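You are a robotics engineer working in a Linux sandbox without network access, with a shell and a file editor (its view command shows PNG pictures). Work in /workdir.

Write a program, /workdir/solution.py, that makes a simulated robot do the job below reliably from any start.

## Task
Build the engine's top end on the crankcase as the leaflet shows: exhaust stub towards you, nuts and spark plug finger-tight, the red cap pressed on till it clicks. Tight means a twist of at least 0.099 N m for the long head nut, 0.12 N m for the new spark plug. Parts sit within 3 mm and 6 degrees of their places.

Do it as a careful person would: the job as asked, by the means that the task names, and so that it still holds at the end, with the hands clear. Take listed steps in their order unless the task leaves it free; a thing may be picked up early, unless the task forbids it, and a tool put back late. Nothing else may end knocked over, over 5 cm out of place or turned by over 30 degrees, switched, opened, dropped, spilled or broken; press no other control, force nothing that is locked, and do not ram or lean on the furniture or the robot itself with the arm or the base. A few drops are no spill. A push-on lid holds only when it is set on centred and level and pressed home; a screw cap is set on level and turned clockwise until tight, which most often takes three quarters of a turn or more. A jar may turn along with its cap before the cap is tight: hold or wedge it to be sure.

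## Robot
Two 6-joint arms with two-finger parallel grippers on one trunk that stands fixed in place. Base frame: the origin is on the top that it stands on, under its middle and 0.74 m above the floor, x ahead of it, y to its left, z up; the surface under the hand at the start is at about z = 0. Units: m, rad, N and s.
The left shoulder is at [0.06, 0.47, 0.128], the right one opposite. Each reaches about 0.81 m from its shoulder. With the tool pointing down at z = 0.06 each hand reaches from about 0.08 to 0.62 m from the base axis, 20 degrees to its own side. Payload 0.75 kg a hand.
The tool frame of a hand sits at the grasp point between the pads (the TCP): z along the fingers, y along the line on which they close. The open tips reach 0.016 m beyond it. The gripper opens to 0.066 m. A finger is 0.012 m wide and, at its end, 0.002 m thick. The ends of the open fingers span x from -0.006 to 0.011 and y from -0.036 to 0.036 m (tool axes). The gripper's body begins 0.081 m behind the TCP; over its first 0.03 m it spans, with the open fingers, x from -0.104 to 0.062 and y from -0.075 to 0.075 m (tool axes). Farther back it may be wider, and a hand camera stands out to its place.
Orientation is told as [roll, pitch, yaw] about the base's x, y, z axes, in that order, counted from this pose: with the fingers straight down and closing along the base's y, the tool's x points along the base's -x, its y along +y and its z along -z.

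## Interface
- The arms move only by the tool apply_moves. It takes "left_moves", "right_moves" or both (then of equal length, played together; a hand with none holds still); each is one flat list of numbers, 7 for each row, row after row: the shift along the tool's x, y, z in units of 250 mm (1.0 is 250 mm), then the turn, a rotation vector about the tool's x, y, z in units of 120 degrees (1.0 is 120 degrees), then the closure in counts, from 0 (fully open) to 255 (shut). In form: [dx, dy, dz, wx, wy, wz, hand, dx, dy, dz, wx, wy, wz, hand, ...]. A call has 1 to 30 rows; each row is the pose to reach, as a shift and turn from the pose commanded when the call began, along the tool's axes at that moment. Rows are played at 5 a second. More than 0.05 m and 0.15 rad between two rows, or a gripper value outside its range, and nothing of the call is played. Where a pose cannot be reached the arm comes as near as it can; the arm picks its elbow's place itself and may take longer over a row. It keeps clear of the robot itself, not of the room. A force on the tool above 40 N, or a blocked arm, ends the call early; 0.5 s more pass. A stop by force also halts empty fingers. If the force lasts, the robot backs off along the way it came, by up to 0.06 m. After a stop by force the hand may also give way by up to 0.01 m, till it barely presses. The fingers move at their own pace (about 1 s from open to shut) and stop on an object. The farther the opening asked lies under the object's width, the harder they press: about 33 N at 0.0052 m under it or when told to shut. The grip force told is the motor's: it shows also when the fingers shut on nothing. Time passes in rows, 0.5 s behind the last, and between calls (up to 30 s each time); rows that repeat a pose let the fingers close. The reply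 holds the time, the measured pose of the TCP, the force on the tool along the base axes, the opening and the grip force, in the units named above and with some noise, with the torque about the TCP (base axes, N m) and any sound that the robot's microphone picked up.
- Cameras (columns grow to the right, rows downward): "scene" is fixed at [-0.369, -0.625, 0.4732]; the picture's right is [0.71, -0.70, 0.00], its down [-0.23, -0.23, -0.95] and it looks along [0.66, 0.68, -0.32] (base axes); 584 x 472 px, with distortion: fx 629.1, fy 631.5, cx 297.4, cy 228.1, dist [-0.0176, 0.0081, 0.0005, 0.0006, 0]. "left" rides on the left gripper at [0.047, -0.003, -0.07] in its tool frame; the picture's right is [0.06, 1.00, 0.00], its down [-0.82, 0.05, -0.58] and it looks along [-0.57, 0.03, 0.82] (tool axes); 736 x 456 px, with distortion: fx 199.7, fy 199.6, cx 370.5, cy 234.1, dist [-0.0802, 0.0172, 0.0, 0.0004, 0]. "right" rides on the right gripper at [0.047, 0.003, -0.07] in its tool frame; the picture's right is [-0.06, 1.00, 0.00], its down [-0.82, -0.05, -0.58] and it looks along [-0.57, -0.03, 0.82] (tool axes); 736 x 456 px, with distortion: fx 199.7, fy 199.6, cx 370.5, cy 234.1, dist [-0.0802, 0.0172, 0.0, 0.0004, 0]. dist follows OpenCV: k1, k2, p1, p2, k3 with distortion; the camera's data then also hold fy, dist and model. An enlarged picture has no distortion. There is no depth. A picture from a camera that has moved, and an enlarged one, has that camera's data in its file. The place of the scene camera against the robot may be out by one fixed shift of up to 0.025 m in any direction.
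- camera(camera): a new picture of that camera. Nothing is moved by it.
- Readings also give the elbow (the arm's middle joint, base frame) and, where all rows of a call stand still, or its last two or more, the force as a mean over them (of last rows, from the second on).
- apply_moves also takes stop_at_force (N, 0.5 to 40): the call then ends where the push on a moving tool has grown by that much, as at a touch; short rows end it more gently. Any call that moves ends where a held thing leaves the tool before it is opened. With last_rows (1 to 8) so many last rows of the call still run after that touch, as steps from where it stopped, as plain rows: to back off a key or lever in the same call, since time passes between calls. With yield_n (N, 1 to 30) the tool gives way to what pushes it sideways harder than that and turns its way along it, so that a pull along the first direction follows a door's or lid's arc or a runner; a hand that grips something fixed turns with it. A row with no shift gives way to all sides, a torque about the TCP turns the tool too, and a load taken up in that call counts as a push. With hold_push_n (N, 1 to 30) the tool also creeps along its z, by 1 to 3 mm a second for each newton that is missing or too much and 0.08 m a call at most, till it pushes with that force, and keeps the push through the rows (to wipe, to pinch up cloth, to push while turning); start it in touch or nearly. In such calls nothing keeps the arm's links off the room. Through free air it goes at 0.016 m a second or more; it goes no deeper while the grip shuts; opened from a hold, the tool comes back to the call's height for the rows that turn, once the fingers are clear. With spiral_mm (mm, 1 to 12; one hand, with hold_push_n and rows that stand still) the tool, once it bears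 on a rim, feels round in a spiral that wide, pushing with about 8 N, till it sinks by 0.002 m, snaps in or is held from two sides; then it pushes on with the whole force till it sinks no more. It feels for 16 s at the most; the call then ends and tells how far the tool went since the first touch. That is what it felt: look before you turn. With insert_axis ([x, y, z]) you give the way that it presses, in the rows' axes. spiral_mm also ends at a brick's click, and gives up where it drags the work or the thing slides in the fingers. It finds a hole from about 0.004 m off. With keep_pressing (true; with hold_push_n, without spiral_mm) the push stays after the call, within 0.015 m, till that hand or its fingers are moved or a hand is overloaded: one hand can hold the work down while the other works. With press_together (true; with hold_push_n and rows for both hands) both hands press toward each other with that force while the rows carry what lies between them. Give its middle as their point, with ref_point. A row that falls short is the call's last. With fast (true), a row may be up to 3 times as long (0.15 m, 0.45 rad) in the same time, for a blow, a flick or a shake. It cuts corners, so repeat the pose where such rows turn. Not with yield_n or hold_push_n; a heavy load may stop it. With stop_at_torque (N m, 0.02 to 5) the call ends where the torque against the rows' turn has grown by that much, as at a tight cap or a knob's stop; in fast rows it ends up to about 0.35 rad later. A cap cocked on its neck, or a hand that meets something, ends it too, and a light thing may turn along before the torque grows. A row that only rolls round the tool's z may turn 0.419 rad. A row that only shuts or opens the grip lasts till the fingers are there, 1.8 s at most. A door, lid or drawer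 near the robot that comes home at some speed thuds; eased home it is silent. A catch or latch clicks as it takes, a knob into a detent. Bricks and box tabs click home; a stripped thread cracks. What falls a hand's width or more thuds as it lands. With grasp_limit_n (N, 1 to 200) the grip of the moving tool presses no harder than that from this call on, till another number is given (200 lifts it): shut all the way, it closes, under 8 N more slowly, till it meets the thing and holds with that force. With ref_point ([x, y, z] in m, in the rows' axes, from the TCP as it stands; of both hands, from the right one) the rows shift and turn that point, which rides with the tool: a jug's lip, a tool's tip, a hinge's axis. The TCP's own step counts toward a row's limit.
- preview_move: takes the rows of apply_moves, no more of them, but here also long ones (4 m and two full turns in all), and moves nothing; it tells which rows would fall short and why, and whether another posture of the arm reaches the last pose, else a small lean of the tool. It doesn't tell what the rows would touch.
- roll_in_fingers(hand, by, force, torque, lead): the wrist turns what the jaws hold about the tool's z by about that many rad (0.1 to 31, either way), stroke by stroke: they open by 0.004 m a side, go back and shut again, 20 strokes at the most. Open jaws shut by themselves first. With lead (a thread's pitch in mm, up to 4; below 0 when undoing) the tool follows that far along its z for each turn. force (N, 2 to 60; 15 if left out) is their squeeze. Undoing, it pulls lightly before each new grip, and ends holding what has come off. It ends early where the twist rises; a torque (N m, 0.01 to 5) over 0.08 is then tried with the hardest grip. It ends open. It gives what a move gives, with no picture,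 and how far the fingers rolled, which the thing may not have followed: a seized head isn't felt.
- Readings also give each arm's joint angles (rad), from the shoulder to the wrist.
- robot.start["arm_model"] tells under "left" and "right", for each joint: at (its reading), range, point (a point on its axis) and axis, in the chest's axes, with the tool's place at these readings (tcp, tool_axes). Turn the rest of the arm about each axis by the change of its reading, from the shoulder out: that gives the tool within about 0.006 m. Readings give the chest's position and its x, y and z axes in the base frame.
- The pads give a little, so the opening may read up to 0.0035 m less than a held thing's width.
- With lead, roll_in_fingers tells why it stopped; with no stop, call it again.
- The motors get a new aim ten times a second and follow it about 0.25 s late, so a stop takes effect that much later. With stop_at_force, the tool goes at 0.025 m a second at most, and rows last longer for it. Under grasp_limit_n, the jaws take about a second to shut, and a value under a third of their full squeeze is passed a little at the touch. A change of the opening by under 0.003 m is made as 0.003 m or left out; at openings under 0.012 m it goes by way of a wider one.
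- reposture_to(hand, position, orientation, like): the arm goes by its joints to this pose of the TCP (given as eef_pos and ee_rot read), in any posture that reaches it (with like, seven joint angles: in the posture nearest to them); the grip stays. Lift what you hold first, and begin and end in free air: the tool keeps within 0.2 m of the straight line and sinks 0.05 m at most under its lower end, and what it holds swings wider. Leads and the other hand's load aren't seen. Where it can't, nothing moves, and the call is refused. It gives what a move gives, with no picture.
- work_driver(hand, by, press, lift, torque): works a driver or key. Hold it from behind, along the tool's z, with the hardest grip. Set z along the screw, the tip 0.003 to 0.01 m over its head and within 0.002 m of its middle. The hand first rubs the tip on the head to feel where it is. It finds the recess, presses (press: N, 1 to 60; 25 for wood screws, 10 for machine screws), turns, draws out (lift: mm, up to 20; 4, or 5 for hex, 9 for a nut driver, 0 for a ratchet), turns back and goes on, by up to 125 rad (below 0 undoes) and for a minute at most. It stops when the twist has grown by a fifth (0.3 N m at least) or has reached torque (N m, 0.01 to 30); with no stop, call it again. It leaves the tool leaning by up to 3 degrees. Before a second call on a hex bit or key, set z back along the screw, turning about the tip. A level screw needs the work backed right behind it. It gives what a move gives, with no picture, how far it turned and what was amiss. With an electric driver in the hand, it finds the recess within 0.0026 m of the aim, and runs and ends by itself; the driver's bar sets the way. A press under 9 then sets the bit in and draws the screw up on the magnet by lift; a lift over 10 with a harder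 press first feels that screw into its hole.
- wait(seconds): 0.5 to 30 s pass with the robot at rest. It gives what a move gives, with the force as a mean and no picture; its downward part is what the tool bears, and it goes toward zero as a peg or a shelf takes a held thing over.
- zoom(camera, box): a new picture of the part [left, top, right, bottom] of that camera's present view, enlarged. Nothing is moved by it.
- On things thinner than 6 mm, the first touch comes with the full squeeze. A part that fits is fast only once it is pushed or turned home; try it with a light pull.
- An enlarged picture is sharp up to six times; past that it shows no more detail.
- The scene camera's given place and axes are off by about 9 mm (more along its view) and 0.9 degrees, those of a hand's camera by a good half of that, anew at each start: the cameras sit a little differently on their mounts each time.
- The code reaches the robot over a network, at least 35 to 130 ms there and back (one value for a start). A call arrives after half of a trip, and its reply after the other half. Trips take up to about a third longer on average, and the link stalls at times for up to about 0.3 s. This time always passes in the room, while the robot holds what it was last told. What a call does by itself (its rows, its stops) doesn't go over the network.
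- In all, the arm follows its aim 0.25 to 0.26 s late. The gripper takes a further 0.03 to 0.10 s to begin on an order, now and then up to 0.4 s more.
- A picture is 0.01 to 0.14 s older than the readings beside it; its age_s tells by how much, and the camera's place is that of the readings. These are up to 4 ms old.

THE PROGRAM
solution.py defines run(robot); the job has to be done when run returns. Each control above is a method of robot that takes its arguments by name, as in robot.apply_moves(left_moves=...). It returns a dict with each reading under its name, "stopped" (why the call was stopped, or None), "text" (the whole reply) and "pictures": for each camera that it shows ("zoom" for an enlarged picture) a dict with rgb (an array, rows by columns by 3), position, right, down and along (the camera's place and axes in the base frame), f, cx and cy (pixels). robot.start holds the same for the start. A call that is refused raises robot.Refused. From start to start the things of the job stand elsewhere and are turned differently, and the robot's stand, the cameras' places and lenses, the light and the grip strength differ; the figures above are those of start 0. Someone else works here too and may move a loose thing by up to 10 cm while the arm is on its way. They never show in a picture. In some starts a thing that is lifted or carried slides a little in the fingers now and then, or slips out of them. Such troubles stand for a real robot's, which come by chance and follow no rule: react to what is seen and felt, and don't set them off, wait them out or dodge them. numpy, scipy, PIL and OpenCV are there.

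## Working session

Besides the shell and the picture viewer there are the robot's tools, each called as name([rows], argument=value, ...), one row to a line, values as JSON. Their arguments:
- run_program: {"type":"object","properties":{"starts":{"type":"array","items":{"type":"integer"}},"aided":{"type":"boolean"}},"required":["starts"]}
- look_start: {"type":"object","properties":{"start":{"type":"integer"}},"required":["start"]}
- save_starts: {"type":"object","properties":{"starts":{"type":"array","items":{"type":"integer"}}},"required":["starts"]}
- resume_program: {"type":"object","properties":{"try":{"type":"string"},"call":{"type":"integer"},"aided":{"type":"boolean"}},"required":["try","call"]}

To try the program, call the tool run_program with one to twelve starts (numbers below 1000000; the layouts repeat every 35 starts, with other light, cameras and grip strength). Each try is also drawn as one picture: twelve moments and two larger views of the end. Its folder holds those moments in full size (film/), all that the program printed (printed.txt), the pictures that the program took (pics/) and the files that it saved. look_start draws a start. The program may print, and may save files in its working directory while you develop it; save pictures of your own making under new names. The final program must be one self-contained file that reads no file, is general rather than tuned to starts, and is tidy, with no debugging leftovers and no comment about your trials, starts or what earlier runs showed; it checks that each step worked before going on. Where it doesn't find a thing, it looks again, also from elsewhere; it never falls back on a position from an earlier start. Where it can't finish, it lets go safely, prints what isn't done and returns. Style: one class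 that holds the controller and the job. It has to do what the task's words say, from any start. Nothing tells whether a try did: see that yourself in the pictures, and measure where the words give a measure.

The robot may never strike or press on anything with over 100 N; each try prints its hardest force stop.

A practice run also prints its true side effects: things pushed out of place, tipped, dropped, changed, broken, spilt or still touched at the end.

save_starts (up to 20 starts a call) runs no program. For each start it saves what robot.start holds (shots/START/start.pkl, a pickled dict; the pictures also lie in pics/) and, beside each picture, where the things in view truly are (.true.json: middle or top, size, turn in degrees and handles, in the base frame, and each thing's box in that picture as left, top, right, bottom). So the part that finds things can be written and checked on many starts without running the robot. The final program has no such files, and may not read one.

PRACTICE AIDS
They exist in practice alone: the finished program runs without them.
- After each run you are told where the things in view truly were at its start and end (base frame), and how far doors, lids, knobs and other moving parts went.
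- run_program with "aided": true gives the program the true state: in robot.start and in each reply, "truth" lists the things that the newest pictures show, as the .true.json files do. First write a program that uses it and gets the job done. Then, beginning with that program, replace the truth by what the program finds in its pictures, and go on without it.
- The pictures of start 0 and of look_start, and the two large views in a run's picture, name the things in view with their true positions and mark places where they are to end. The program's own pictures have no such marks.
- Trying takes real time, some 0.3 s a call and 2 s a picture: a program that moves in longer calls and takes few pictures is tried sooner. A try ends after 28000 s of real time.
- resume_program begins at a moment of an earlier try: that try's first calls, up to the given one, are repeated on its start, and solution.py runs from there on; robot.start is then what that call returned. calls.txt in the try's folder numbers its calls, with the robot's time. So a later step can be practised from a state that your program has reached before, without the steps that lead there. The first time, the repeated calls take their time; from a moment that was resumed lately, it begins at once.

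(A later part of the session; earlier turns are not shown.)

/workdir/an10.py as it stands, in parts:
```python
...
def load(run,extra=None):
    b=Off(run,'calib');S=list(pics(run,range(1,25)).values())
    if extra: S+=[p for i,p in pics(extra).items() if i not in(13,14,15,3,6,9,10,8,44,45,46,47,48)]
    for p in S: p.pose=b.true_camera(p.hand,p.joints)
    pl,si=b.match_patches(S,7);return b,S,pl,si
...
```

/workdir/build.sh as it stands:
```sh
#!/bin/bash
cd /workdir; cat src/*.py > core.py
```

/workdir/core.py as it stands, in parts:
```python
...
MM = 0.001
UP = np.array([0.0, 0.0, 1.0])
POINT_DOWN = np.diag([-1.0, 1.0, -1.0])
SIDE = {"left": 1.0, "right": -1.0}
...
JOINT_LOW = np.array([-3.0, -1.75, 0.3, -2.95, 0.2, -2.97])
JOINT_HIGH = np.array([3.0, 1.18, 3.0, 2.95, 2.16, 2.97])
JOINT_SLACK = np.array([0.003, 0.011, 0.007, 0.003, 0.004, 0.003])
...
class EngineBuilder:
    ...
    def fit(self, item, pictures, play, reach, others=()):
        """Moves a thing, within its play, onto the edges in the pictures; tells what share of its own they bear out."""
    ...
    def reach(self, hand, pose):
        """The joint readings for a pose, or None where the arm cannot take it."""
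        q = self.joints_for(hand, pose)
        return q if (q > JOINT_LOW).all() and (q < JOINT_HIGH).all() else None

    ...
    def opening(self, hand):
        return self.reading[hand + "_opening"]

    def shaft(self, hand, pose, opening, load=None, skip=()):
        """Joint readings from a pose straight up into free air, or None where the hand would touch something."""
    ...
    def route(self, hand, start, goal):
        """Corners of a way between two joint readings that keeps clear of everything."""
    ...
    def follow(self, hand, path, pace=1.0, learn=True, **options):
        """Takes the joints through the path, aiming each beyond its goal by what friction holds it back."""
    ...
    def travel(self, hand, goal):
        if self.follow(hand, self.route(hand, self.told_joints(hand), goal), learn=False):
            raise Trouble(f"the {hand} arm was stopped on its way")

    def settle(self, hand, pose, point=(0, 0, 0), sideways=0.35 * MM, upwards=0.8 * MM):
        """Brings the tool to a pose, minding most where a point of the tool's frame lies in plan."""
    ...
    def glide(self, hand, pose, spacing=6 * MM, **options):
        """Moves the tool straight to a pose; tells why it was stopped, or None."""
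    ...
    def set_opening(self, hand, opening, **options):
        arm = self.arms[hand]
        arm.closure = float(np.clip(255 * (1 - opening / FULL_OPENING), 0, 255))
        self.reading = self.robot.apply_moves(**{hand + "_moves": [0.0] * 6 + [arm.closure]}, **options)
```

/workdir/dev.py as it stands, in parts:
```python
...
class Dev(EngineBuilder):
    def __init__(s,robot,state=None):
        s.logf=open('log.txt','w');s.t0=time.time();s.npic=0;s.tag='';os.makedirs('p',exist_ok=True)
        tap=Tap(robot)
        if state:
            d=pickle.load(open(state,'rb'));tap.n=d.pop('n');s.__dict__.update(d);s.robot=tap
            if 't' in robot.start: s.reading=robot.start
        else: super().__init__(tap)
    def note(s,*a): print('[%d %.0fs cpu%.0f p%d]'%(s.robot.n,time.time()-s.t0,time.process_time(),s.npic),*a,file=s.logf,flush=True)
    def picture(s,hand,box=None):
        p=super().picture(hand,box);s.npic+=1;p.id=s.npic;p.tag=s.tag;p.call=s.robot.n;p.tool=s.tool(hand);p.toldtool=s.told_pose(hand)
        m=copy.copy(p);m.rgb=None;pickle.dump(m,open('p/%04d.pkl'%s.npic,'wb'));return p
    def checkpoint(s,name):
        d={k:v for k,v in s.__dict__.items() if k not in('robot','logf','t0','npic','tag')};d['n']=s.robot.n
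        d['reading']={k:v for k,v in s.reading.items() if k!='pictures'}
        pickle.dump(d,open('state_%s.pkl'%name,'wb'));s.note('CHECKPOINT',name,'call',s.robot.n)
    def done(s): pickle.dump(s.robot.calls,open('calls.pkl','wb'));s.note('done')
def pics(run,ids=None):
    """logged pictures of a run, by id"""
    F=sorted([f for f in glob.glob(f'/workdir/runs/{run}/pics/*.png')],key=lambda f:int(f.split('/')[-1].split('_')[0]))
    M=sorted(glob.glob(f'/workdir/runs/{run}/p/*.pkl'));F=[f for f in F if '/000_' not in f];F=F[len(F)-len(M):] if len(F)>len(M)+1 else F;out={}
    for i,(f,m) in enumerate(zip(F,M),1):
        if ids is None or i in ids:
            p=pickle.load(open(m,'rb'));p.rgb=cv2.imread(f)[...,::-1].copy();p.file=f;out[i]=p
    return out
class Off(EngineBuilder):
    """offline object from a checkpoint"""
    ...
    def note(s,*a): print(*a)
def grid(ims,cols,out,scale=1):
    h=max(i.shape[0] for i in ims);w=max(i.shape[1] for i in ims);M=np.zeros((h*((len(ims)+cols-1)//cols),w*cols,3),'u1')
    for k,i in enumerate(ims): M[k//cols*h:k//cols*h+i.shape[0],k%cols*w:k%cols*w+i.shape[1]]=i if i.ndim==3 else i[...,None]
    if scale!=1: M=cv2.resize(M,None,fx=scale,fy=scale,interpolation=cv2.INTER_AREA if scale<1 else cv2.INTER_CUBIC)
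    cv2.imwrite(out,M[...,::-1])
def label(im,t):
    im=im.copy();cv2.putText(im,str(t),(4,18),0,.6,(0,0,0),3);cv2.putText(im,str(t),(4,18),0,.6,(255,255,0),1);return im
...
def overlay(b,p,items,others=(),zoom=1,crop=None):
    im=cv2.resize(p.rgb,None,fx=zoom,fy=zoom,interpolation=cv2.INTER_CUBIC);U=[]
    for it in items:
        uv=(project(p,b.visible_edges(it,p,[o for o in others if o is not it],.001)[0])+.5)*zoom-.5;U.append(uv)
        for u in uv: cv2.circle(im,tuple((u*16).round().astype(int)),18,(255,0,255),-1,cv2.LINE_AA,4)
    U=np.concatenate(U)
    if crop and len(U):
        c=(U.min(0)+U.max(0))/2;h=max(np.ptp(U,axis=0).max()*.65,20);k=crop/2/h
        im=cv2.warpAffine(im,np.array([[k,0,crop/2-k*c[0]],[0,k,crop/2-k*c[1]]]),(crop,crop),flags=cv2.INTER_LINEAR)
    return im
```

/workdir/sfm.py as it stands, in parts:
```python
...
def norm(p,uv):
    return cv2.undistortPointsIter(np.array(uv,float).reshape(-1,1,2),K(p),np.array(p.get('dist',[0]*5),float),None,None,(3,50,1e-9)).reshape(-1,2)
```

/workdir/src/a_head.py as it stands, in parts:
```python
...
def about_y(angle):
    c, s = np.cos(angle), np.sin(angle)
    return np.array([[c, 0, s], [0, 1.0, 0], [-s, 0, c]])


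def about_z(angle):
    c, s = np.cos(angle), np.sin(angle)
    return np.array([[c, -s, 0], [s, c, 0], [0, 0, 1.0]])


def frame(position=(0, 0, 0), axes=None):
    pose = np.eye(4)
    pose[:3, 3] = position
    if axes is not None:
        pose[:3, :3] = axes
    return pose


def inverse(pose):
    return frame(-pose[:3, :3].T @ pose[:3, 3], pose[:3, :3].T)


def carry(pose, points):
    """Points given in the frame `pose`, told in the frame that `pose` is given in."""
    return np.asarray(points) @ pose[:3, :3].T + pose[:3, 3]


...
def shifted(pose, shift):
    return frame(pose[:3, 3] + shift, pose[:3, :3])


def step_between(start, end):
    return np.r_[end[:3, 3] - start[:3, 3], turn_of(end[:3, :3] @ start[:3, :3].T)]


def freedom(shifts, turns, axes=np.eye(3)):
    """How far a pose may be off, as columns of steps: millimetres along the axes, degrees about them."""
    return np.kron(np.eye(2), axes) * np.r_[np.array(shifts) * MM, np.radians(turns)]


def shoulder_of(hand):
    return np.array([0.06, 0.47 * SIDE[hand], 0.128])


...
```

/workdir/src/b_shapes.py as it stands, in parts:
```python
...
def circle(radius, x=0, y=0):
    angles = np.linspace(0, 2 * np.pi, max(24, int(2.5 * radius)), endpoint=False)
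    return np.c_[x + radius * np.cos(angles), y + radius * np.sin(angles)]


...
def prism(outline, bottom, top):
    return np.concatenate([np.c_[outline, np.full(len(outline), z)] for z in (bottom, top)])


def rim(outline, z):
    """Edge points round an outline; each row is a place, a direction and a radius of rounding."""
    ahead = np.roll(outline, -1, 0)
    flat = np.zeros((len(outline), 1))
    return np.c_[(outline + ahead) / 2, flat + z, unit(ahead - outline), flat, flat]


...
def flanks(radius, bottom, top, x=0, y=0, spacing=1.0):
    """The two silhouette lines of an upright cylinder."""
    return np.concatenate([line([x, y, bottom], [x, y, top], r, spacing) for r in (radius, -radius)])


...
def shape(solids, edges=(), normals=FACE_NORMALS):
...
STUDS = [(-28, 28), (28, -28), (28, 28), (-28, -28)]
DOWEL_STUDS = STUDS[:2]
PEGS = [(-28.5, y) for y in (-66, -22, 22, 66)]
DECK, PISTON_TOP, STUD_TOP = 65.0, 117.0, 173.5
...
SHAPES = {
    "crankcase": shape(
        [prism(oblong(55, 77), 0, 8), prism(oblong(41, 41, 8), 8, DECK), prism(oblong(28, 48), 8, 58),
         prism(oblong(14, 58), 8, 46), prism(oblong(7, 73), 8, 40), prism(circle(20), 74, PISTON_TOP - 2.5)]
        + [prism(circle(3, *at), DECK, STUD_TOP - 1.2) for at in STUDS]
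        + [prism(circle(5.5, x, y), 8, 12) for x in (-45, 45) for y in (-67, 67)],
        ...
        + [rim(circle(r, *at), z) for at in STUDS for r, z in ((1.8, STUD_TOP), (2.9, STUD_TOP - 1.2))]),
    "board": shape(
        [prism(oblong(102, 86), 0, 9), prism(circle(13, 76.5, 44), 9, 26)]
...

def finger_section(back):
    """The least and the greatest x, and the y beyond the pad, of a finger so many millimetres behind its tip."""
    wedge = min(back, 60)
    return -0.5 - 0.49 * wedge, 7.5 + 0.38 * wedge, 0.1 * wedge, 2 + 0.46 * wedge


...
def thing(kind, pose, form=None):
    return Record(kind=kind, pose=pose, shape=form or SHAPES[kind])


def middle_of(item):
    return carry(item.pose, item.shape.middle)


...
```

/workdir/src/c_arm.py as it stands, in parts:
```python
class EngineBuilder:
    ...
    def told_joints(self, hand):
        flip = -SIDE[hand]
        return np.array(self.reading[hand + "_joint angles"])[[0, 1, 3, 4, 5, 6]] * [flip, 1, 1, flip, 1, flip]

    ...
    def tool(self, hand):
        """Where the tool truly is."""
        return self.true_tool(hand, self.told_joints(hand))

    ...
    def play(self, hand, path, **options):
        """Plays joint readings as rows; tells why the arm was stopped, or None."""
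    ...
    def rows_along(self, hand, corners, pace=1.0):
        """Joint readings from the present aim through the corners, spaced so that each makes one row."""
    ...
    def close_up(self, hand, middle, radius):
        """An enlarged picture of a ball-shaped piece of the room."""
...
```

```bash
cd /workdir; cat > src/h_hand.py <<'E'
    # ---- grasping ----

    @staticmethod
    def grasp_at(place, azimuth, tilt, depth, width, cost=0.0):
        """The tool's pose in a thing's frame that has the place between the pads, so many millimetres beyond the TCP."""
        pose = frame(np.array(place) * MM, about_z(azimuth) @ about_y(np.radians(tilt)) @ POINT_DOWN)
        return Record(pose=pose @ frame([-3 * MM, 0, -depth * MM]), width=width * MM, opening=(width + 11) * MM, cost=cost)

    def grasps_for(self, item, tilts=(0,)):
        quarters = np.arange(4) * np.pi / 2
        if item.kind in ("base gasket", "head gasket", "barrel"):
            radius, height, depth, width = (29.5, 62, 8, 17.5) if item.kind == "barrel" else (29.5, 1, 13, 17)
            return [self.grasp_at([radius * np.cos(a), radius * np.sin(a), height], a + b, tilt, depth, width, abs(tilt) / 30)
                    for a in quarters for b in quarters[1::2] for tilt in tilts]
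        if item.kind == "head":
            return [self.grasp_at([0, 0, 25], a, tilt, 10, 31, abs(tilt) / 30) for a in quarters[::2] for tilt in tilts]
        station, depth, width = RODS[item.kind]
        if item.pose[2, 2] > 0.7:
            azimuths = np.arange(0, 2 * np.pi, np.pi / (3 if item.kind == "nut" else 12))
        else:
            azimuths = np.arctan2(item.pose[2, 1], item.pose[2, 0]) + quarters[::2]
        return [self.grasp_at([0, 0, station], a, tilt, depth, width, abs(tilt) / 60) for a in azimuths for tilt in tilts]

    def strain(self, hand, pose, opening, skip, rise=0.0):
        """How awkward a pose is for an arm that has to come down to it upright; infinite where it cannot."""
        q, above = self.reach(hand, pose), self.reach(hand, shifted(pose, rise * UP))
        if q is None or above is None or pose[2, 2] > -0.5:
            return np.inf
        gaps = self.gaps(hand, q, opening, skip=skip)
        if gaps.min() < 0.3 * MM:
            return np.inf
        ends = np.minimum(above - JOINT_LOW, JOINT_HIGH - above)
        return np.exp(-gaps / (4 * MM)).sum() * 3 + np.exp(-ends / [0.1, 0.1, 0.2, 0.3, 0.08, 0.2]).sum()

    def plan(self, item, goals, tilts=(0,), rise=0.0):
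        """The best arm, grasp and goal for carrying a thing to one of the goals in one go, or None."""
        known, options = {}, []

        def strain(hand, pose, opening, rise):
            key = (hand, rise, (pose.round(4) + 0.0).tobytes())
            if key not in known:
                known[key] = self.strain(hand, pose, opening, [item], rise)
            return known[key]

        for hand in SIDE:
            for grasp in self.grasps_for(item, tilts):
                cost = grasp.cost + strain(hand, item.pose @ grasp.pose, grasp.opening, 0.0)
                if cost < np.inf:
                    options += [Record(cost=cost + strain(hand, goal @ grasp.pose, grasp.opening, rise), hand=hand, grasp=grasp,
                                       goal=goal) for goal in goals]
        for option in sorted(options, key=lambda option: option.cost)[:60]:
            if option.cost < np.inf and all(self.shaft(option.hand, pose @ option.grasp.pose, option.grasp.opening, skip=[item])
                                            for pose in (item.pose, option.goal)):
                self.note("plan", item.kind, option.hand, round(option.cost, 2), len(known),
                          self.reach(option.hand, item.pose @ option.grasp.pose), self.reach(option.hand, option.goal @ option.grasp.pose))
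                return option
        return None

    def look_at(self, hand, item, play, reach, room=1.0):
        """Fits a thing to a close-up from where the hand is."""
        picture = self.close_up(hand, middle_of(item), (item.shape.radius + reach) * room)
        before = item.pose
        support = self.fit(item, [picture], play, reach, self.near(item, picture))
        self.note("look", item.kind, round(support, 2), (step_between(before, item.pose) * 1e3).round(1))
        self.show(picture, [item])
        return support

    def show(self, picture, items):
        pass

    def near(self, item, picture):
        """The other things that may hide a part of this one in a picture."""
        eye, middle = picture.pose[:3, 3], middle_of(item)
        others = []
        for other in self.things + [self.in_hand(hand) for hand in SIDE if self.arms[hand].held not in (None, item)]:
            share = np.clip((middle_of(other) - eye) @ (middle - eye) / np.sum((middle - eye) ** 2), 0, 1)
            if other is not item and np.linalg.norm(eye + share * (middle - eye) - middle_of(other)) < other.shape.radius + item.shape.radius:
                others.append(other)
        return others

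    def in_hand(self, hand):
        """The held thing, put where the hand has it."""
        arm = self.arms[hand]
        arm.held.pose = self.tool(hand) @ arm.grip.pose
        return arm.held

    def pick(self, hand, item, grasp, force=200):
        arm = self.arms[hand]
        self.set_opening(hand, grasp.opening)
        self.travel(hand, self.shaft(hand, item.pose @ grasp.pose, grasp.opening, skip=[item])[-1])
        spin = 0 if item.pose[2, 2] > 0.7 and item.kind in ("dowel", "washer") else 4
        self.look_at(hand, item, freedom([3, 3, 1], [0, 0, spin]), 7 * MM)
        self.glide(hand, shifted(item.pose @ grasp.pose, 8 * MM * UP))
        self.look_at(hand, item, freedom([1.5, 1.5, 1], [0, 0, spin / 2]), 3 * MM)
        self.glide(hand, item.pose @ grasp.pose)
        self.settle(hand, item.pose @ grasp.pose, sideways=0.6 * MM, upwards=0.6 * MM)
        self.look_at(hand, item, freedom([1, 1, 1], [0, 0, spin / 2]), 2 * MM)
        grip = inverse(self.tool(hand)) @ item.pose
        self.set_opening(hand, 0, grasp_limit_n=force)
        self.note("closed", self.opening(hand), self.reading[hand + "_finger_force"], (step_between(inverse(grasp.pose), grip) * 1e3).round(1))
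        grip[1, 3] -= carry(grip @ grasp.pose, np.zeros(3))[1]
        self.things = [other for other in self.things if other is not item]
        arm.held, arm.grip = item, thing(item.kind, grip)
        self.follow(hand, self.shaft(hand, self.tool(hand), self.opening(hand), arm.grip))

    def look_in_hand(self, hand):
        arm = self.arms[hand]
        item = self.in_hand(hand)
        support = self.look_at(hand, item, freedom([1.5, 0.7, 1], [1.5, 4, 1.5], self.tool(hand)[:3, :3]), 3 * MM)
        arm.grip.pose = inverse(self.tool(hand)) @ item.pose
        return support

    def let_go(self, hand, opening):
        arm = self.arms[hand]
        item = self.in_hand(hand)
        self.set_opening(hand, opening)
        self.things.append(item)
        arm.held = arm.grip = None
        path = self.shaft(hand, self.tool(hand), self.opening(hand), skip=[item])
        self.follow(hand, path)

    def sight_studs(self, hand, reach=4 * MM):
        """Where the engine stands as this arm sees it from where it is."""
        engine = thing("studs", self.engine.pose)
        picture = self.close_up(hand, middle_of(engine), 0.045)
        support = self.fit(engine, [picture], freedom([2, 2, 1], [0.2, 0.2, 0.7]), reach, [o for o in self.near(engine, picture) if o is not self.engine])
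        self.note("studs", round(support, 2), (step_between(self.engine.pose @ frame([0, 0, .17]), engine.pose @ frame([0, 0, .17])) * 1e3).round(1))
        self.show(picture, [engine])
        return engine.pose

E
python3 - <<'E'
p='/workdir/src/b_shapes.py';s=open(p).read()
s=s.replace('''    "board": shape(''','''    "studs": shape(
        [prism(circle(3, *at), STUD_TOP - 36, STUD_TOP - 1.2) for at in STUDS],
        [flanks(3, STUD_TOP - 36, STUD_TOP - 15, *at, spacing=2) for at in STUDS]
        + [flanks(2.85, STUD_TOP - 14, STUD_TOP - 2, *at) for at in STUDS]
        + [rim(circle(r, *at), z) for at in STUDS for r, z in ((1.8, STUD_TOP), (2.9, STUD_TOP - 1.2))]),
    "board": shape(''')
s=s.replace('''def finger_section''','''# Where the fingers take the round things: the height on the thing, how far beyond the TCP, and the width there.
RODS = {"dowel": (10, 12, 10), "washer": (1.5, 13.5, 16), "nut": (17.5, 10, 13), "plug": (42, 10, 11), "cap": (25, 9, 20)}


def finger_section''')
open(p,'w').write(s)
p='/workdir/dev.py';s=open(p).read()
s=s.replace('''            if 't' in robot.start: s.reading=robot.start
''','''            if 't' in robot.start: s.reading=robot.start
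            if not hasattr(s,'things'):
                s.things=[thing("mast", frame())] + [thing("arm base", frame(shoulder_of(hand) * [1, 1, 0])) for hand in SIDE]
                for a in s.arms.values(): a.grip=None;a.lag=np.array([-JOINT_SLACK, JOINT_SLACK])
            for t in s.things+[x for a in s.arms.values() for x in (a.held,a.grip) if x is not None]:
                if t.kind in SHAPES: t.shape=SHAPES[t.kind]
''')
s=s.replace('''    def checkpoint(''','''    def show(s,p,items):
        os.makedirs('o',exist_ok=True);cv2.imwrite('o/%04d.jpg'%p.id,label(overlay(s,p,items,[o for o in s.near(items[0],p) if not(o.kind=='crankcase' and items[0].kind=='studs')]),'%d %s'%(p.id,items[0].kind))[...,::-1])
    def checkpoint(''')
s=s.replace("cv2.circle(im,tuple((u*16).round().astype(int)),18,","cv2.circle(im,tuple((u*16).round().astype(int)),22,")
s+='''
def sheet(run,ids,cols=3,scale=.6,out='/workdir/v/a.png'):
    P=pics(run,ids);ims=[]
    for i in ids:
        f=f'/workdir/runs/{run}/o/%04d.jpg'%i
        if os.path.exists(f): ims.append(cv2.imread(f)[...,::-1])
        elif i in P: ims.append(label(P[i].rgb,i))
    grid(ims,cols,out,scale)
'''
open(p,'w').write(s)
E
cat > sh.py <<'E'
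from dev import *
import sys
ids=[]
for a in sys.argv[2].split(','):
    a=a.split('-');ids+=range(int(a[0]),int(a[-1])+1)
sheet(sys.argv[1],ids,int(sys.argv[3]) if len(sys.argv)>3 else 3,float(sys.argv[4]) if len(sys.argv)>4 else .6)
E
cat > t0.py <<'E'
from dev import *
r=np.radians
def lying(kind,c,yaw,L,roll=0):
    R=about_z(r(yaw))@about_y(np.pi/2)@about_z(r(roll));return thing(kind,frame(np.array(c)-R[:,2]*L/2,R))
def world0(b):
    F=pickle.load(open('/workdir/v/large0.pkl','rb'));W={}
    for k in ('crankcase','leaflet','board','head'): W[k]=thing(k,F[k][0])
    W['barrel']=thing('barrel',frame([.4125,.168,0],about_z(r(30))))
    W['base gasket']=thing('base gasket',F['base gasket'][0]);W['head gasket']=thing('head gasket',F['base gasket'][1])
    W['h1']=thing('holder',shifted(F['base gasket'][0],-.015*UP));W['h2']=thing('holder',shifted(F['base gasket'][1]@frame(axes=about_z(-np.pi/2)),-.015*UP))
    d=np.array([-.0055,0,0])
    for k,c in enumerate([(.149,-.197,0),(.507,-.248,0),(.28,-.286,.009)]): W['d%d'%k]=thing('dowel',frame(c+d))
    for k,(x,y) in enumerate(PEGS): W['w%d'%k]=thing('washer',W['board'].pose@frame([x*MM,y*MM,.019]))
    for k,(c,y) in enumerate([((.196,-.006,.0065),144),((.416,-.022,.0065),-150),((.418,-.271,.0155),-54),((.494,-.027,.0065),122)]): W['n%d'%k]=lying('nut',c+d,y+90,.024,90)
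    W['plug']=lying('plug',[.165,-.117,.0105],-30,.069);W['cap']=lying('cap',[.511,-.286,.01],187,.05)
    b.things+=list(W.values());b.W=W;b.engine=W['crankcase']
def yaws(T,n=24): return [T@frame(axes=about_z(2*np.pi*k/n)) for k in range(n)]
E
cat > solution.py <<'E'
import sys; sys.path.insert(0,'/workdir')
from t0 import *
def run(robot):
    b=Dev(robot,'/workdir/runs/008_start0/state_calib.pkl');world0(b)
    try:
        it=b.W['d0'];sx,sy=DOWEL_STUDS[1]
        pl=b.plan(it,yaws(b.engine.pose@frame([sx*MM,sy*MM,.088])),(0,),rise=.088)
        h=pl.hand;b.pick(h,it,pl.grasp);b.look_in_hand(h);b.checkpoint('held')
        local=inverse(b.engine.pose)@pl.goal;local[2,3]=STUD_TOP*MM+.003
        def at(E,dz): return shifted(E@local,dz*UP)@inverse(b.arms[h].grip.pose)
        b.travel(h,b.shaft(h,at(b.engine.pose,0),b.opening(h),b.arms[h].grip)[-1])
        b.look_in_hand(h);E=b.sight_studs(h)
        b.glide(h,at(E,0));b.settle(h,at(E,0),b.arms[h].grip.pose[:3,3])
        E=b.sight_studs(h);b.settle(h,at(E,0),b.arms[h].grip.pose[:3,3]);b.checkpoint('over')
        b.note(b.glide(h,at(E,-.015),stop_at_force=15),b.tool(h)[:3,3]-at(E,-.015)[:3,3],b.reading[h+'_ft_force'])
        b.look_in_hand(h)
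        b.note(b.glide(h,at(E,-.0885),stop_at_force=15),b.tool(h)[:3,3]-at(E,-.0885)[:3,3],b.reading[h+'_ft_force'])
        b.picture(h);b.let_go(h,.018);b.close_up(h,carry(E,[sx*MM,sy*MM,.068]),.015);b.checkpoint('d0')
    except Exception: b.note(traceback.format_exc())
    b.done()
E
./build.sh; cat > an20.py <<'E'
from t0 import *
b=Off('008_start0','calib');b.things=[thing("mast", frame())] + [thing("arm base", frame(shoulder_of(hand) * [1, 1, 0])) for hand in SIDE]
for a in b.arms.values(): a.grip=None
world0(b);t=time.time();sx,sy=DOWEL_STUDS[1]
pl=b.plan(b.W['d0'],yaws(b.engine.pose@frame([sx*MM,sy*MM,.088])),(0,),rise=.088);print(time.time()-t)
g=b.shaft(pl.hand,b.W['d0'].pose@pl.grasp.pose,.021,skip=[b.W['d0']]);print(len(g),b.route(pl.hand,b.told_joints(pl.hand),g[-1]),time.time()-t)
E
python3 an20.py
```

```text
plan dowel right 1.41 72 [ 1.292   0.0361  2.2858 -0.0421  0.7886  0.0035] [ 1.0246  0.4849  1.2772 -0.0398  1.3452  1.83  ]
0.10643434524536133
4 [array([ 1.2925, -0.0213,  2.2536, -0.0415,  0.8781,  0.003 ])] 0.2119438648223877
```

resume_program(try="008_start0", call=64)

```text
start 0: the program ran to its end; ended at 132 s after 32 calls; force stops 0; side effects: none; picture: runs/009_start0/film.png
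truly, at the start (base frame, m): grey base gasket middle [0.278, 0.267, 0.016], turned -87.0 degrees; copper head gasket middle [0.417, 0.292, 0.016], turned -96.0 degrees; black cylinder barrel middle [0.407, 0.161, 0.035], turned -60.0 degrees; finned cylinder head middle [0.221, 0.113, 0.015], turned 30.0 degrees; hollow dowel middle [0.28, -0.286, 0.016], turned -11.0 degrees; thick washer middle [0.308, -0.162, 0.021], turned -90.0 degrees; hollow dowel middle [0.507, -0.248, 0.007], turned -25.0 degrees; thick washer middle [0.308, -0.206, 0.021], turned -90.0 degrees; hollow dowel middle [0.149, -0.197, 0.007], turned 147.0 degrees; thick washer middle [0.308, -0.25, 0.021], turned -90.0 degrees; thick washer middle [0.308, -0.294, 0.021], turned -90.0 degrees; long head nut middle [0.196, -0.006, 0.007], turned 144.0 degrees; long head nut middle [0.416, -0.022, 0.007], turned -150.0 degrees; long head nut middle [0.418, -0.271, 0.016], turned -54.0 degrees; long head nut middle [0.494, -0.027, 0.007], turned 122.0 degrees; new spark plug middle [0.171, -0.117, 0.01], turned 60.0 degrees
truly, at the end (base frame, m): grey base gasket middle [0.278, 0.267, 0.016], turned -87.0 degrees; copper head gasket middle [0.417, 0.292, 0.016], turned -96.0 degrees; black cylinder barrel middle [0.407, 0.161, 0.035], turned -60.0 degrees; finned cylinder head middle [0.221, 0.113, 0.015], turned 30.0 degrees; hollow dowel middle [0.28, -0.286, 0.016], turned -11.0 degrees; thick washer middle [0.308, -0.162, 0.021], turned -90.0 degrees; hollow dowel middle [0.507, -0.248, 0.007], turned -25.0 degrees; thick washer middle [0.308, -0.206, 0.021], turned -90.0 degrees; hollow dowel middle [0.323, -0.058, 0.07], turned 8.0 degrees; thick washer middle [0.308, -0.25, 0.021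], turned -90.0 degrees; hollow dowel middle [0.365, 0.035, 0.007], turned -58.0 degrees; thick washer middle [0.308, -0.294, 0.021], turned -90.0 degrees; long head nut middle [0.196, -0.006, 0.007], turned 144.0 degrees; long head nut middle [0.416, -0.022, 0.007], turned -150.0 degrees; long head nut middle [0.418, -0.271, 0.016], turned -54.0 degrees; long head nut middle [0.494, -0.027, 0.007], turned 122.0 degrees
```

```bash
cd /workdir; cut -c1-260 runs/009_start0/log.txt; cut -c1-200 runs/009_start0/calls_full.txt | head -40; python3 sh.py 009_start0 1-10 3 .7
```

```text
[64 0s cpu1 p0] plan dowel right 1.41 72 [ 1.292   0.0361  2.2858 -0.0421  0.7886  0.0035] [ 1.0246  0.4849  1.2772 -0.0398  1.3452  1.83  ]
[66 3s cpu1 p0]   follow right 13 dq [1309.5461  442.7155  391.6187  -55.4712 -882.8779   21.9828] miss [-0.5 -0.3  3.6  7.5 -1.9 -7. ] lag [[-3.0, -11.0, -7.0, -3.0, -4.0, -3.0], [3.0, 11.0, 7.0, 3.0, 4.0, 3.0]] q [ 1.29 -0.02  2.25 -0.04  0.88  0.  ]
[67 4s cpu1 p1] look dowel 0.72 [-1.1  2.5 -0.3  0.   0.   0. ]
[68 5s cpu1 p1]   follow right 6 dq [  5.1816  43.7278  18.7836   7.1117 -61.0033  -0.7123] miss [-3.8 -5.3  4.8  7.1 -0.  -7.7] lag [[-3.0, -11.0, -7.0, -3.0, -4.0, -3.0], [3.0, 11.0, 7.0, 3.0, 4.0, 3.0]] q [ 1.3   0.02  2.27 -0.04  0.82  0.01]
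[69 6s cpu1 p2] look dowel 0.78 [-0.4 -0.2 -0.4  0.   0.   0. ]
[70 7s cpu1 p2]   follow right 5 dq [ -2.84    14.993   16.1773   6.8545 -31.6395  -6.3456] miss [ 0.2  1.   1.2  4.9 -1.6  0.7] lag [[-3.0, -11.0, -7.0, -3.0, -4.0, -9.2], [-0.1, 6.8, 10.8, 8.7, 4.0, 3.0]] q [ 1.3   0.04  2.28 -0.04  0.79  0.01]
[70 7s cpu1 p2]   settle 0 [-0.81 -0.03 -0.55] [ 0.03  0.21 -0.22]
[71 8s cpu1 p2]   follow right 4 dq [ 0.1512  0.      2.3117  4.8441 -3.202   0.6609] miss [ 0.2  0.   0.3  2.8 -1.2 -3.3] lag [[-2.9, -11.0, -7.0, -3.0, -5.3, -8.6], [-0.1, 7.6, 11.8, 12.6, 4.0, 3.0]] q [ 1.3   0.04  2.28 -0.04  0.79  0.01]
[71 8s cpu1 p2]   settle 1 [-0.41  0.28 -0.11] [0.   0.12 0.09]
[72 9s cpu1 p3] look dowel 0.81 [0.  0.7 0.1 0.  0.  0. ]
[73 10s cpu1 p3] closed 0.0083 33.2 [-0.9  0.7  0.  -2.1  0.5 -1.6]
[74 12s cpu1 p3]   follow right 6 dq [  0.3782 -39.0319 -20.5453   0.612   59.5544  -0.5567] miss [  0.4 -13.    2.5   2.6  -3.4   1.4] lag [[-2.9, -11.0, -7.0, -3.0, -6.3, -8.6], [-0.1, 7.6, 12.0, 14.8, 4.0, 3.0]] q [ 1.3   0.    2.26 -0.04  0.85  0.01]
[75 13s cpu1 p4] look dowel 0.74 [-0.1 -0.  -0.   3.7 -0.1  0. ]
[75 13s cpu1 p4] CHECKPOINT held call 75
[76 20s cpu1 p4]   follow right 25 dq [ -272.8902   466.5486 -1327.2706    10.9696   846.2015  1819.2567] miss [ 1.1 -4.5 -1.3  2.   3.2 -1.7] lag [[-2.9, -21.4, -5.0, -3.0, -6.3, -8.6], [-0.1, 7.6, 12.0, 14.8, 1.2, 3.0]] q [ 1.03  0.48  0.93 -0.04  1.7   1.83
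[77 21s cpu1 p5] look dowel 0.64 [ 0.1  0.2 -0.2  4.6  5.7 -0. ]
[78 22s cpu1 p6] studs 0.67 [ 0.   0.3 -0.1 -0.1  0.1 -0.3]
[79 24s cpu1 p6]   follow right 6 dq [  4.4651 -13.0926  66.5474  -5.2861 -54.8957   1.3162] miss [ 3.5 -9.1  3.5  1.7  1.1  1.3] lag [[-2.9, -21.4, -5.0, -3.0, -6.3, -8.6], [-0.1, 7.6, 12.0, 14.8, 1.2, 3.0]] q [ 1.03  0.47  1.   -0.04  1.64  1.83]
[79 24s cpu1 p6]   settle 0 [-2.45 -0.07  3.4 ] [ 0.27 -0.05  0.13]
[80 26s cpu1 p6]   follow right 4 dq [ 3.4651 -9.0926  3.5474  1.7139  1.1043  1.3162] miss [ -0.5  -2.1  -8.5 -10.3  -0.9   3.3] lag [[-2.9, -28.7, -5.0, -1.6, -5.4, -8.6], [2.7, 7.6, 14.9, 14.8, 1.2, 4.1]] q [ 1.03  0.47  1.   -0.04  1.64  1.83]
[80 26s cpu1 p6]   settle 1 [3.09 0.13 3.51] [ 0.25 -0.85 -0.28]
[81 27s cpu1 p6]   follow right 4 dq [ -0.546    0.     -11.9679 -10.2671   2.6135   3.3362] miss [-0.5  0.  -7.  -1.3  2.6  0.3] lag [[-2.9, -30.4, -5.0, -1.6, -5.4, -8.6], [2.3, 7.6, 8.1, 6.6, 0.5, 6.7]] q [ 1.03  0.48  1.   -0.04  1.64  1.83]
[81 27s cpu1 p6]   settle 2 [0.88 0.35 2.04] [ 0.28 -0.26 -0.06]
[82 29s cpu1 p6]   follow right 4 dq [-0.5354  0.     -6.9083 -1.2901  2.4916  0.2867] miss [-0.5  0.   4.1  5.7  0.5  0.3] lag [[-2.9, -30.4, -10.6, -2.6, -5.4, -8.6], [2.3, 7.6, 8.1, 6.6, 2.6, 7.0]] q [ 1.03  0.48  1.   -0.04  1.64  1.83]
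[82 29s cpu1 p6]   settle 3 [-1.33 -0.23 -1.23] [ 0.05  0.35 -0.01]
[83 31s cpu1 p6]   follow right 4 dq [-0.5349  0.      4.0759  5.7122  0.4828  0.2987] miss [-0.5  0.   5.1  3.7 -2.5  0.3] lag [[-2.9, -30.4, -7.3, 1.9, -5.4, -8.6], [2.3, 7.6, 8.1, 6.6, 3.0, 7.0]] q [ 1.03  0.48  1.   -0.04  1.64  1.83]
[83 31s cpu1 p6]   settle 4 [-0.7  -0.06 -1.53] [ 0.08  0.2  -0.02]
[84 32s cpu1 p6]   follow right 4 dq [-0.5348  0.      5.088   3.7123 -2.5218  0.3007] miss [-0.5  0.   7.1  0.7 -6.5  0.3] lag [[-2.9, -30.4, -7.3, 1.9, -5.4, -8.6], [2.3, 7.6, 12.2, 9.6, 3.0, 7.0]] q [ 1.03  0.48  1.   -0.04  1.64  1.83]
[84 32s cpu1 p6]   settle 5 [ 0.13  0.03 -2.13] [ 0.09 -0.01 -0.04]
[85 34s cpu1 p6]   follow right 4 dq [-0.5349  0.      7.0955  0.7107 -6.5119  0.2881] miss [-0.5  0.  -4.9 -3.3  4.5  0.3] lag [[-2.9, -30.4, -7.3, 1.9, -10.6, -8.6], [2.3, 7.6, 17.8, 10.2, 3.0, 7.0]] q [ 1.03  0.48  1.   -0.04  1.64  1.83]
[85 34s cpu1 p6]   settle 6 [ 0.81 -0.58  1.45] [ 0.02 -0.23 -0.07]
[86 35s cpu1 p6]   follow right 4 dq [-0.5345  0.     -4.906  -3.2888  4.4758  0.2952] miss [-0.5  0.  11.1 -3.3 -6.5  0.3] lag [[-2.9, -30.4, -7.3, 1.9, -7.0, -8.6], [2.3, 7.6, 13.9, 7.5, 3.0, 7.0]] q [ 1.03  0.48  1.   -0.04  1.64  1.83]
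[87 36s cpu1 p7] studs 0.66 [-0.2 -0.   0.2 -0.1  0.1  0.6]
[87 36s cpu1 p7]   settle 0 [ 0.29 -1.43 -3.  ] [-0.22 -0.08 -0.02]
[88 38s cpu1 p7]   follow right 4 dq [-0.6404  0.      9.9577 -3.2328 -3.7551 -0.7194] miss [-0.6  0.  -3.  -1.2  3.2  4.3] lag [[-2.9, -30.4, 1.5, -0.7, -7.0, -8.6], [2.3, 7.6, 13.9, 7.5, -2.2, 7.0]] q [ 1.03  0.48  0.99 -0.04  1.64  1.83]
[88 38s cpu1 p7]   settle 1 [ 0.43 -0.44  0.88] [ 0.13 -0.17 -0.29]
[89 40s cpu1 p7]   follow right 4 dq [-0.6445  0.     -3.0218 -1.2246  3.1683  4.3075] miss [-0.6  0.   1.   1.8  0.2 -2.7] lag [[-2.9, -30.4, 1.5, -1.7, -4.4, -5.2], [2.3, 7.6, 11.5, 7.5, -2.2, 7.0]] q [ 1.03  0.48  0.99 -0.04  1.64  1.83]
[89 40s cpu1 p7]   settle 2 [-0.21 -0.18 -0.31] [0.17 0.01 0.13]
[89 40s cpu1 p7] CHECKPOINT over call 89
[90 41s cpu1 p7] stopped right stopped in row 3 (right hand): the force on the tool changed by as much as was asked; the commanded pose now lies on the row's line, as far along as the tool got
[90 41s cpu1 p7]   follow right 6 dq [ -0.8551  -8.9605  65.7949   1.8204 -59.2953  -2.2891] miss [  1.1  -6.   33.8  -1.2 -31.3   0.7] lag [[-2.9, -30.4, 2.3, -0.3, -4.4, -5.2], [2.3, 7.6, 11.5, 7.5, -2.1, 4.8]] q [ 1.03  0.47  1.06 -0.04  1.58  1.83]
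[90 41s cpu1 p7] stopped in row 3 (right hand): the force on the tool changed by as much as was asked; the commanded pose now lies on the row's line, as far along as the tool got [ 0.0004 -0.      0.0072] [6.0, 8.8, 4.3]
[91 42s cpu1 p8] look dowel 0.75 [ 0.2 -0.1 -0.1 -5.1 -3.2  0. ]
[92 44s cpu1 p8] stopped right stopped in row 2 (right hand): the force on the tool changed by as much as was asked; the commanded pose now lies on the row's line, as far along as the tool got
[92 44s cpu1 p8]   follow right 17 dq [  -1.9395   10.7526  252.2362    4.1583 -269.0574   -0.9116] miss [   0.1   26.8  225.2    2.2 -243.1    1.1] lag [[-2.9, -30.4, 2.3, -0.3, -4.4, -5.2], [2.3, 7.6, 11.5, 7.5, -2.1, 4.8]] q [ 1.03  0.48  1.28 -0.04  1.35  
[92 44s cpu1 p8] stopped in row 2 (right hand): the force on the tool changed by as much as was asked; the commanded pose now lies on the row's line, as far along as the tool got [ 0.0007 -0.0008  0.0803] [-10.4, -17.9, -10.0]
[95 47s cpu1 p9]   follow right 7 dq [   0.3423   13.0273 -101.7971   -0.0773   88.7729   -0.3028] miss [ -1.7  -9.   11.2  -3.1 -14.2   1.7] lag [[-2.9, -30.4, 2.3, -0.3, -4.4, -5.2], [2.3, 7.6, 11.5, 7.5, -2.1, 4.8]] q [ 1.03  0.47  0.94 -0.04  1.69  1.83]
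[96 48s cpu1 p10] CHECKPOINT d0 call 96
[96 48s cpu1 p10] done
65 apply_moves {} 93.8 []
66 apply_moves {} 97.1 []
68 apply_moves {} 99.0 []
70 apply_moves {} 100.7 []
71 apply_moves {} 102.1 []
73 apply_moves {'grasp_limit_n': 200} 103.2 []
74 apply_moves {} 105.0 []
76 apply_moves {} 111.0 []
79 apply_moves {} 113.1 []
80 apply_moves {} 114.5 []
81 apply_moves {} 115.9 []
82 apply_moves {} 117.3 []
83 apply_moves {} 118.7 []
84 apply_moves {} 120.1 []
85 apply_moves {} 121.5 []
86 apply_moves {} 122.9 []
88 apply_moves {} 124.6 []
89 apply_moves {} 126.0 []
90 apply_moves {'stop_at_force': 15} 127.2 ["stopped in row 3 (right hand): the force on the tool changed by as much as was asked; the commanded pose now lies on the row's line, as far along as the to
92 apply_moves {'stop_at_force': 15} 128.4 ["stopped in row 2 (right hand): the force on the tool changed by as much as was asked; the commanded pose now lies on the row's line, as far along as the to
94 apply_moves {} 129.5 []
95 apply_moves {} 131.5 []
```

View /workdir/v/a.png

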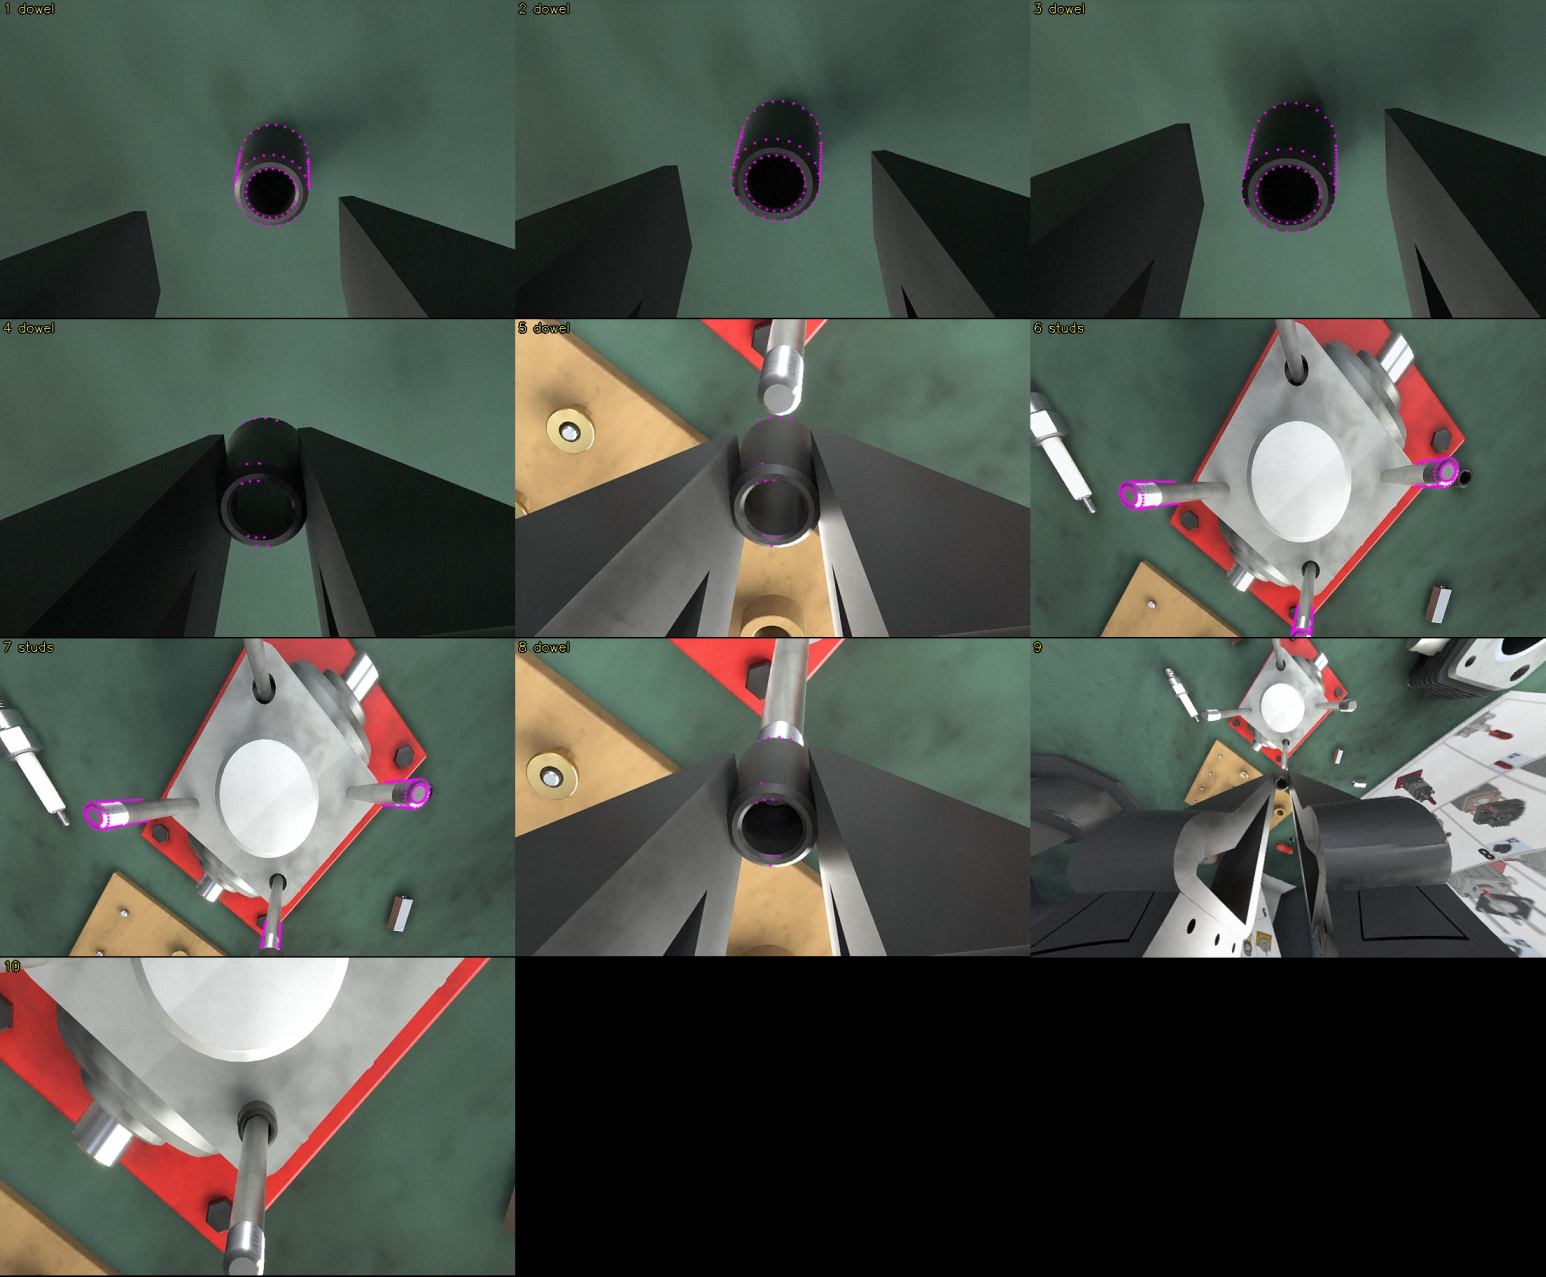

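```bash
cd /workdir
cat > solution.py <<'E'
import sys; sys.path.insert(0,'/workdir')
from t0 import *
def run(robot):
    b=Dev(robot,'/workdir/runs/009_start0/state_held.pkl');h='right'
    try:
        q0=np.array([1.03,.44,.93,-.04,1.7,1.83])
        def go(d,rows=1,tag=''):
            q=q0+np.array(d)*1e-3;b.play(h,b.rows_along(h,[q])+[q]*(rows-1))
            b.note('%6.1f'%b.reading['t'],tag,'aim',np.array(d,int),'q',((b.told_joints(h)-q0)*1e3).round().astype(int),np.round(b.reading[h+'_ft_force']).astype(int))
        def wait(t):
            b.reading=b.robot.wait(seconds=t);b.note('%6.1f'%b.reading['t'],'wait',((b.told_joints(h)-q0)*1e3).round().astype(int),np.round(b.reading[h+'_ft_force']).astype(int))
        Z=np.zeros(6);E=np.eye(6)
        go(Z)
        for t in (.5,.5,1,2,4,8): wait(t)
        for j in (2,1,3):
            for a in (4,8,12,16,20,24,16,8,0,-8,-12,-16,-20,-24): go(E[j]*a*(1.5 if j==1 else 1))
            for t in (.5,2,4): wait(t)
            go(Z)
            for t in (.5,2,4): wait(t)
    except Exception: b.note(traceback.format_exc())
    b.done()
E
```

```text
(no output)
```

resume_program(try="009_start0", call=75)

```text
start 0: the program ran to its end; ended at 214 s after 70 calls; force stops 0; side effects: engine dowel2 is still touched; picture: runs/010_start0/film.png
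truly, at the start (base frame, m): grey base gasket middle [0.278, 0.267, 0.016], turned -87.0 degrees; copper head gasket middle [0.417, 0.292, 0.016], turned -96.0 degrees; black cylinder barrel middle [0.407, 0.161, 0.035], turned -60.0 degrees; finned cylinder head middle [0.221, 0.113, 0.015], turned 30.0 degrees; hollow dowel middle [0.28, -0.286, 0.016], turned -11.0 degrees; thick washer middle [0.308, -0.162, 0.021], turned -90.0 degrees; hollow dowel middle [0.507, -0.248, 0.007], turned -25.0 degrees; thick washer middle [0.308, -0.206, 0.021], turned -90.0 degrees; hollow dowel middle [0.149, -0.197, 0.007], turned 147.0 degrees; thick washer middle [0.308, -0.25, 0.021], turned -90.0 degrees; thick washer middle [0.308, -0.294, 0.021], turned -90.0 degrees; long head nut middle [0.196, -0.006, 0.007], turned 144.0 degrees; long head nut middle [0.416, -0.022, 0.007], turned -150.0 degrees; long head nut middle [0.418, -0.271, 0.016], turned -54.0 degrees; long head nut middle [0.494, -0.027, 0.007], turned 122.0 degrees; new spark plug middle [0.171, -0.117, 0.01], turned 60.0 degrees
truly, at the end (base frame, m): grey base gasket middle [0.278, 0.267, 0.016], turned -87.0 degrees; copper head gasket middle [0.417, 0.292, 0.016], turned -96.0 degrees; black cylinder barrel middle [0.407, 0.161, 0.035], turned -60.0 degrees; finned cylinder head middle [0.221, 0.113, 0.015], turned 30.0 degrees; hollow dowel middle [0.28, -0.286, 0.016], turned -11.0 degrees; thick washer middle [0.308, -0.162, 0.021], turned -90.0 degrees; hollow dowel middle [0.507, -0.248, 0.007], turned -25.0 degrees; thick washer middle [0.308, -0.206, 0.021], turned -90.0 degrees; hollow dowel middle [0.322, -0.06, 0.219], turned 24.0 degrees; thick washer middle [0.308, -0.25, 0.021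], turned -90.0 degrees; hollow dowel middle [0.365, 0.035, 0.007], turned -58.0 degrees; thick washer middle [0.308, -0.294, 0.021], turned -90.0 degrees; long head nut middle [0.196, -0.006, 0.007], turned 144.0 degrees; long head nut middle [0.416, -0.022, 0.007], turned -150.0 degrees; long head nut middle [0.418, -0.271, 0.016], turned -54.0 degrees; long head nut middle [0.494, -0.027, 0.007], turned 122.0 degrees
```

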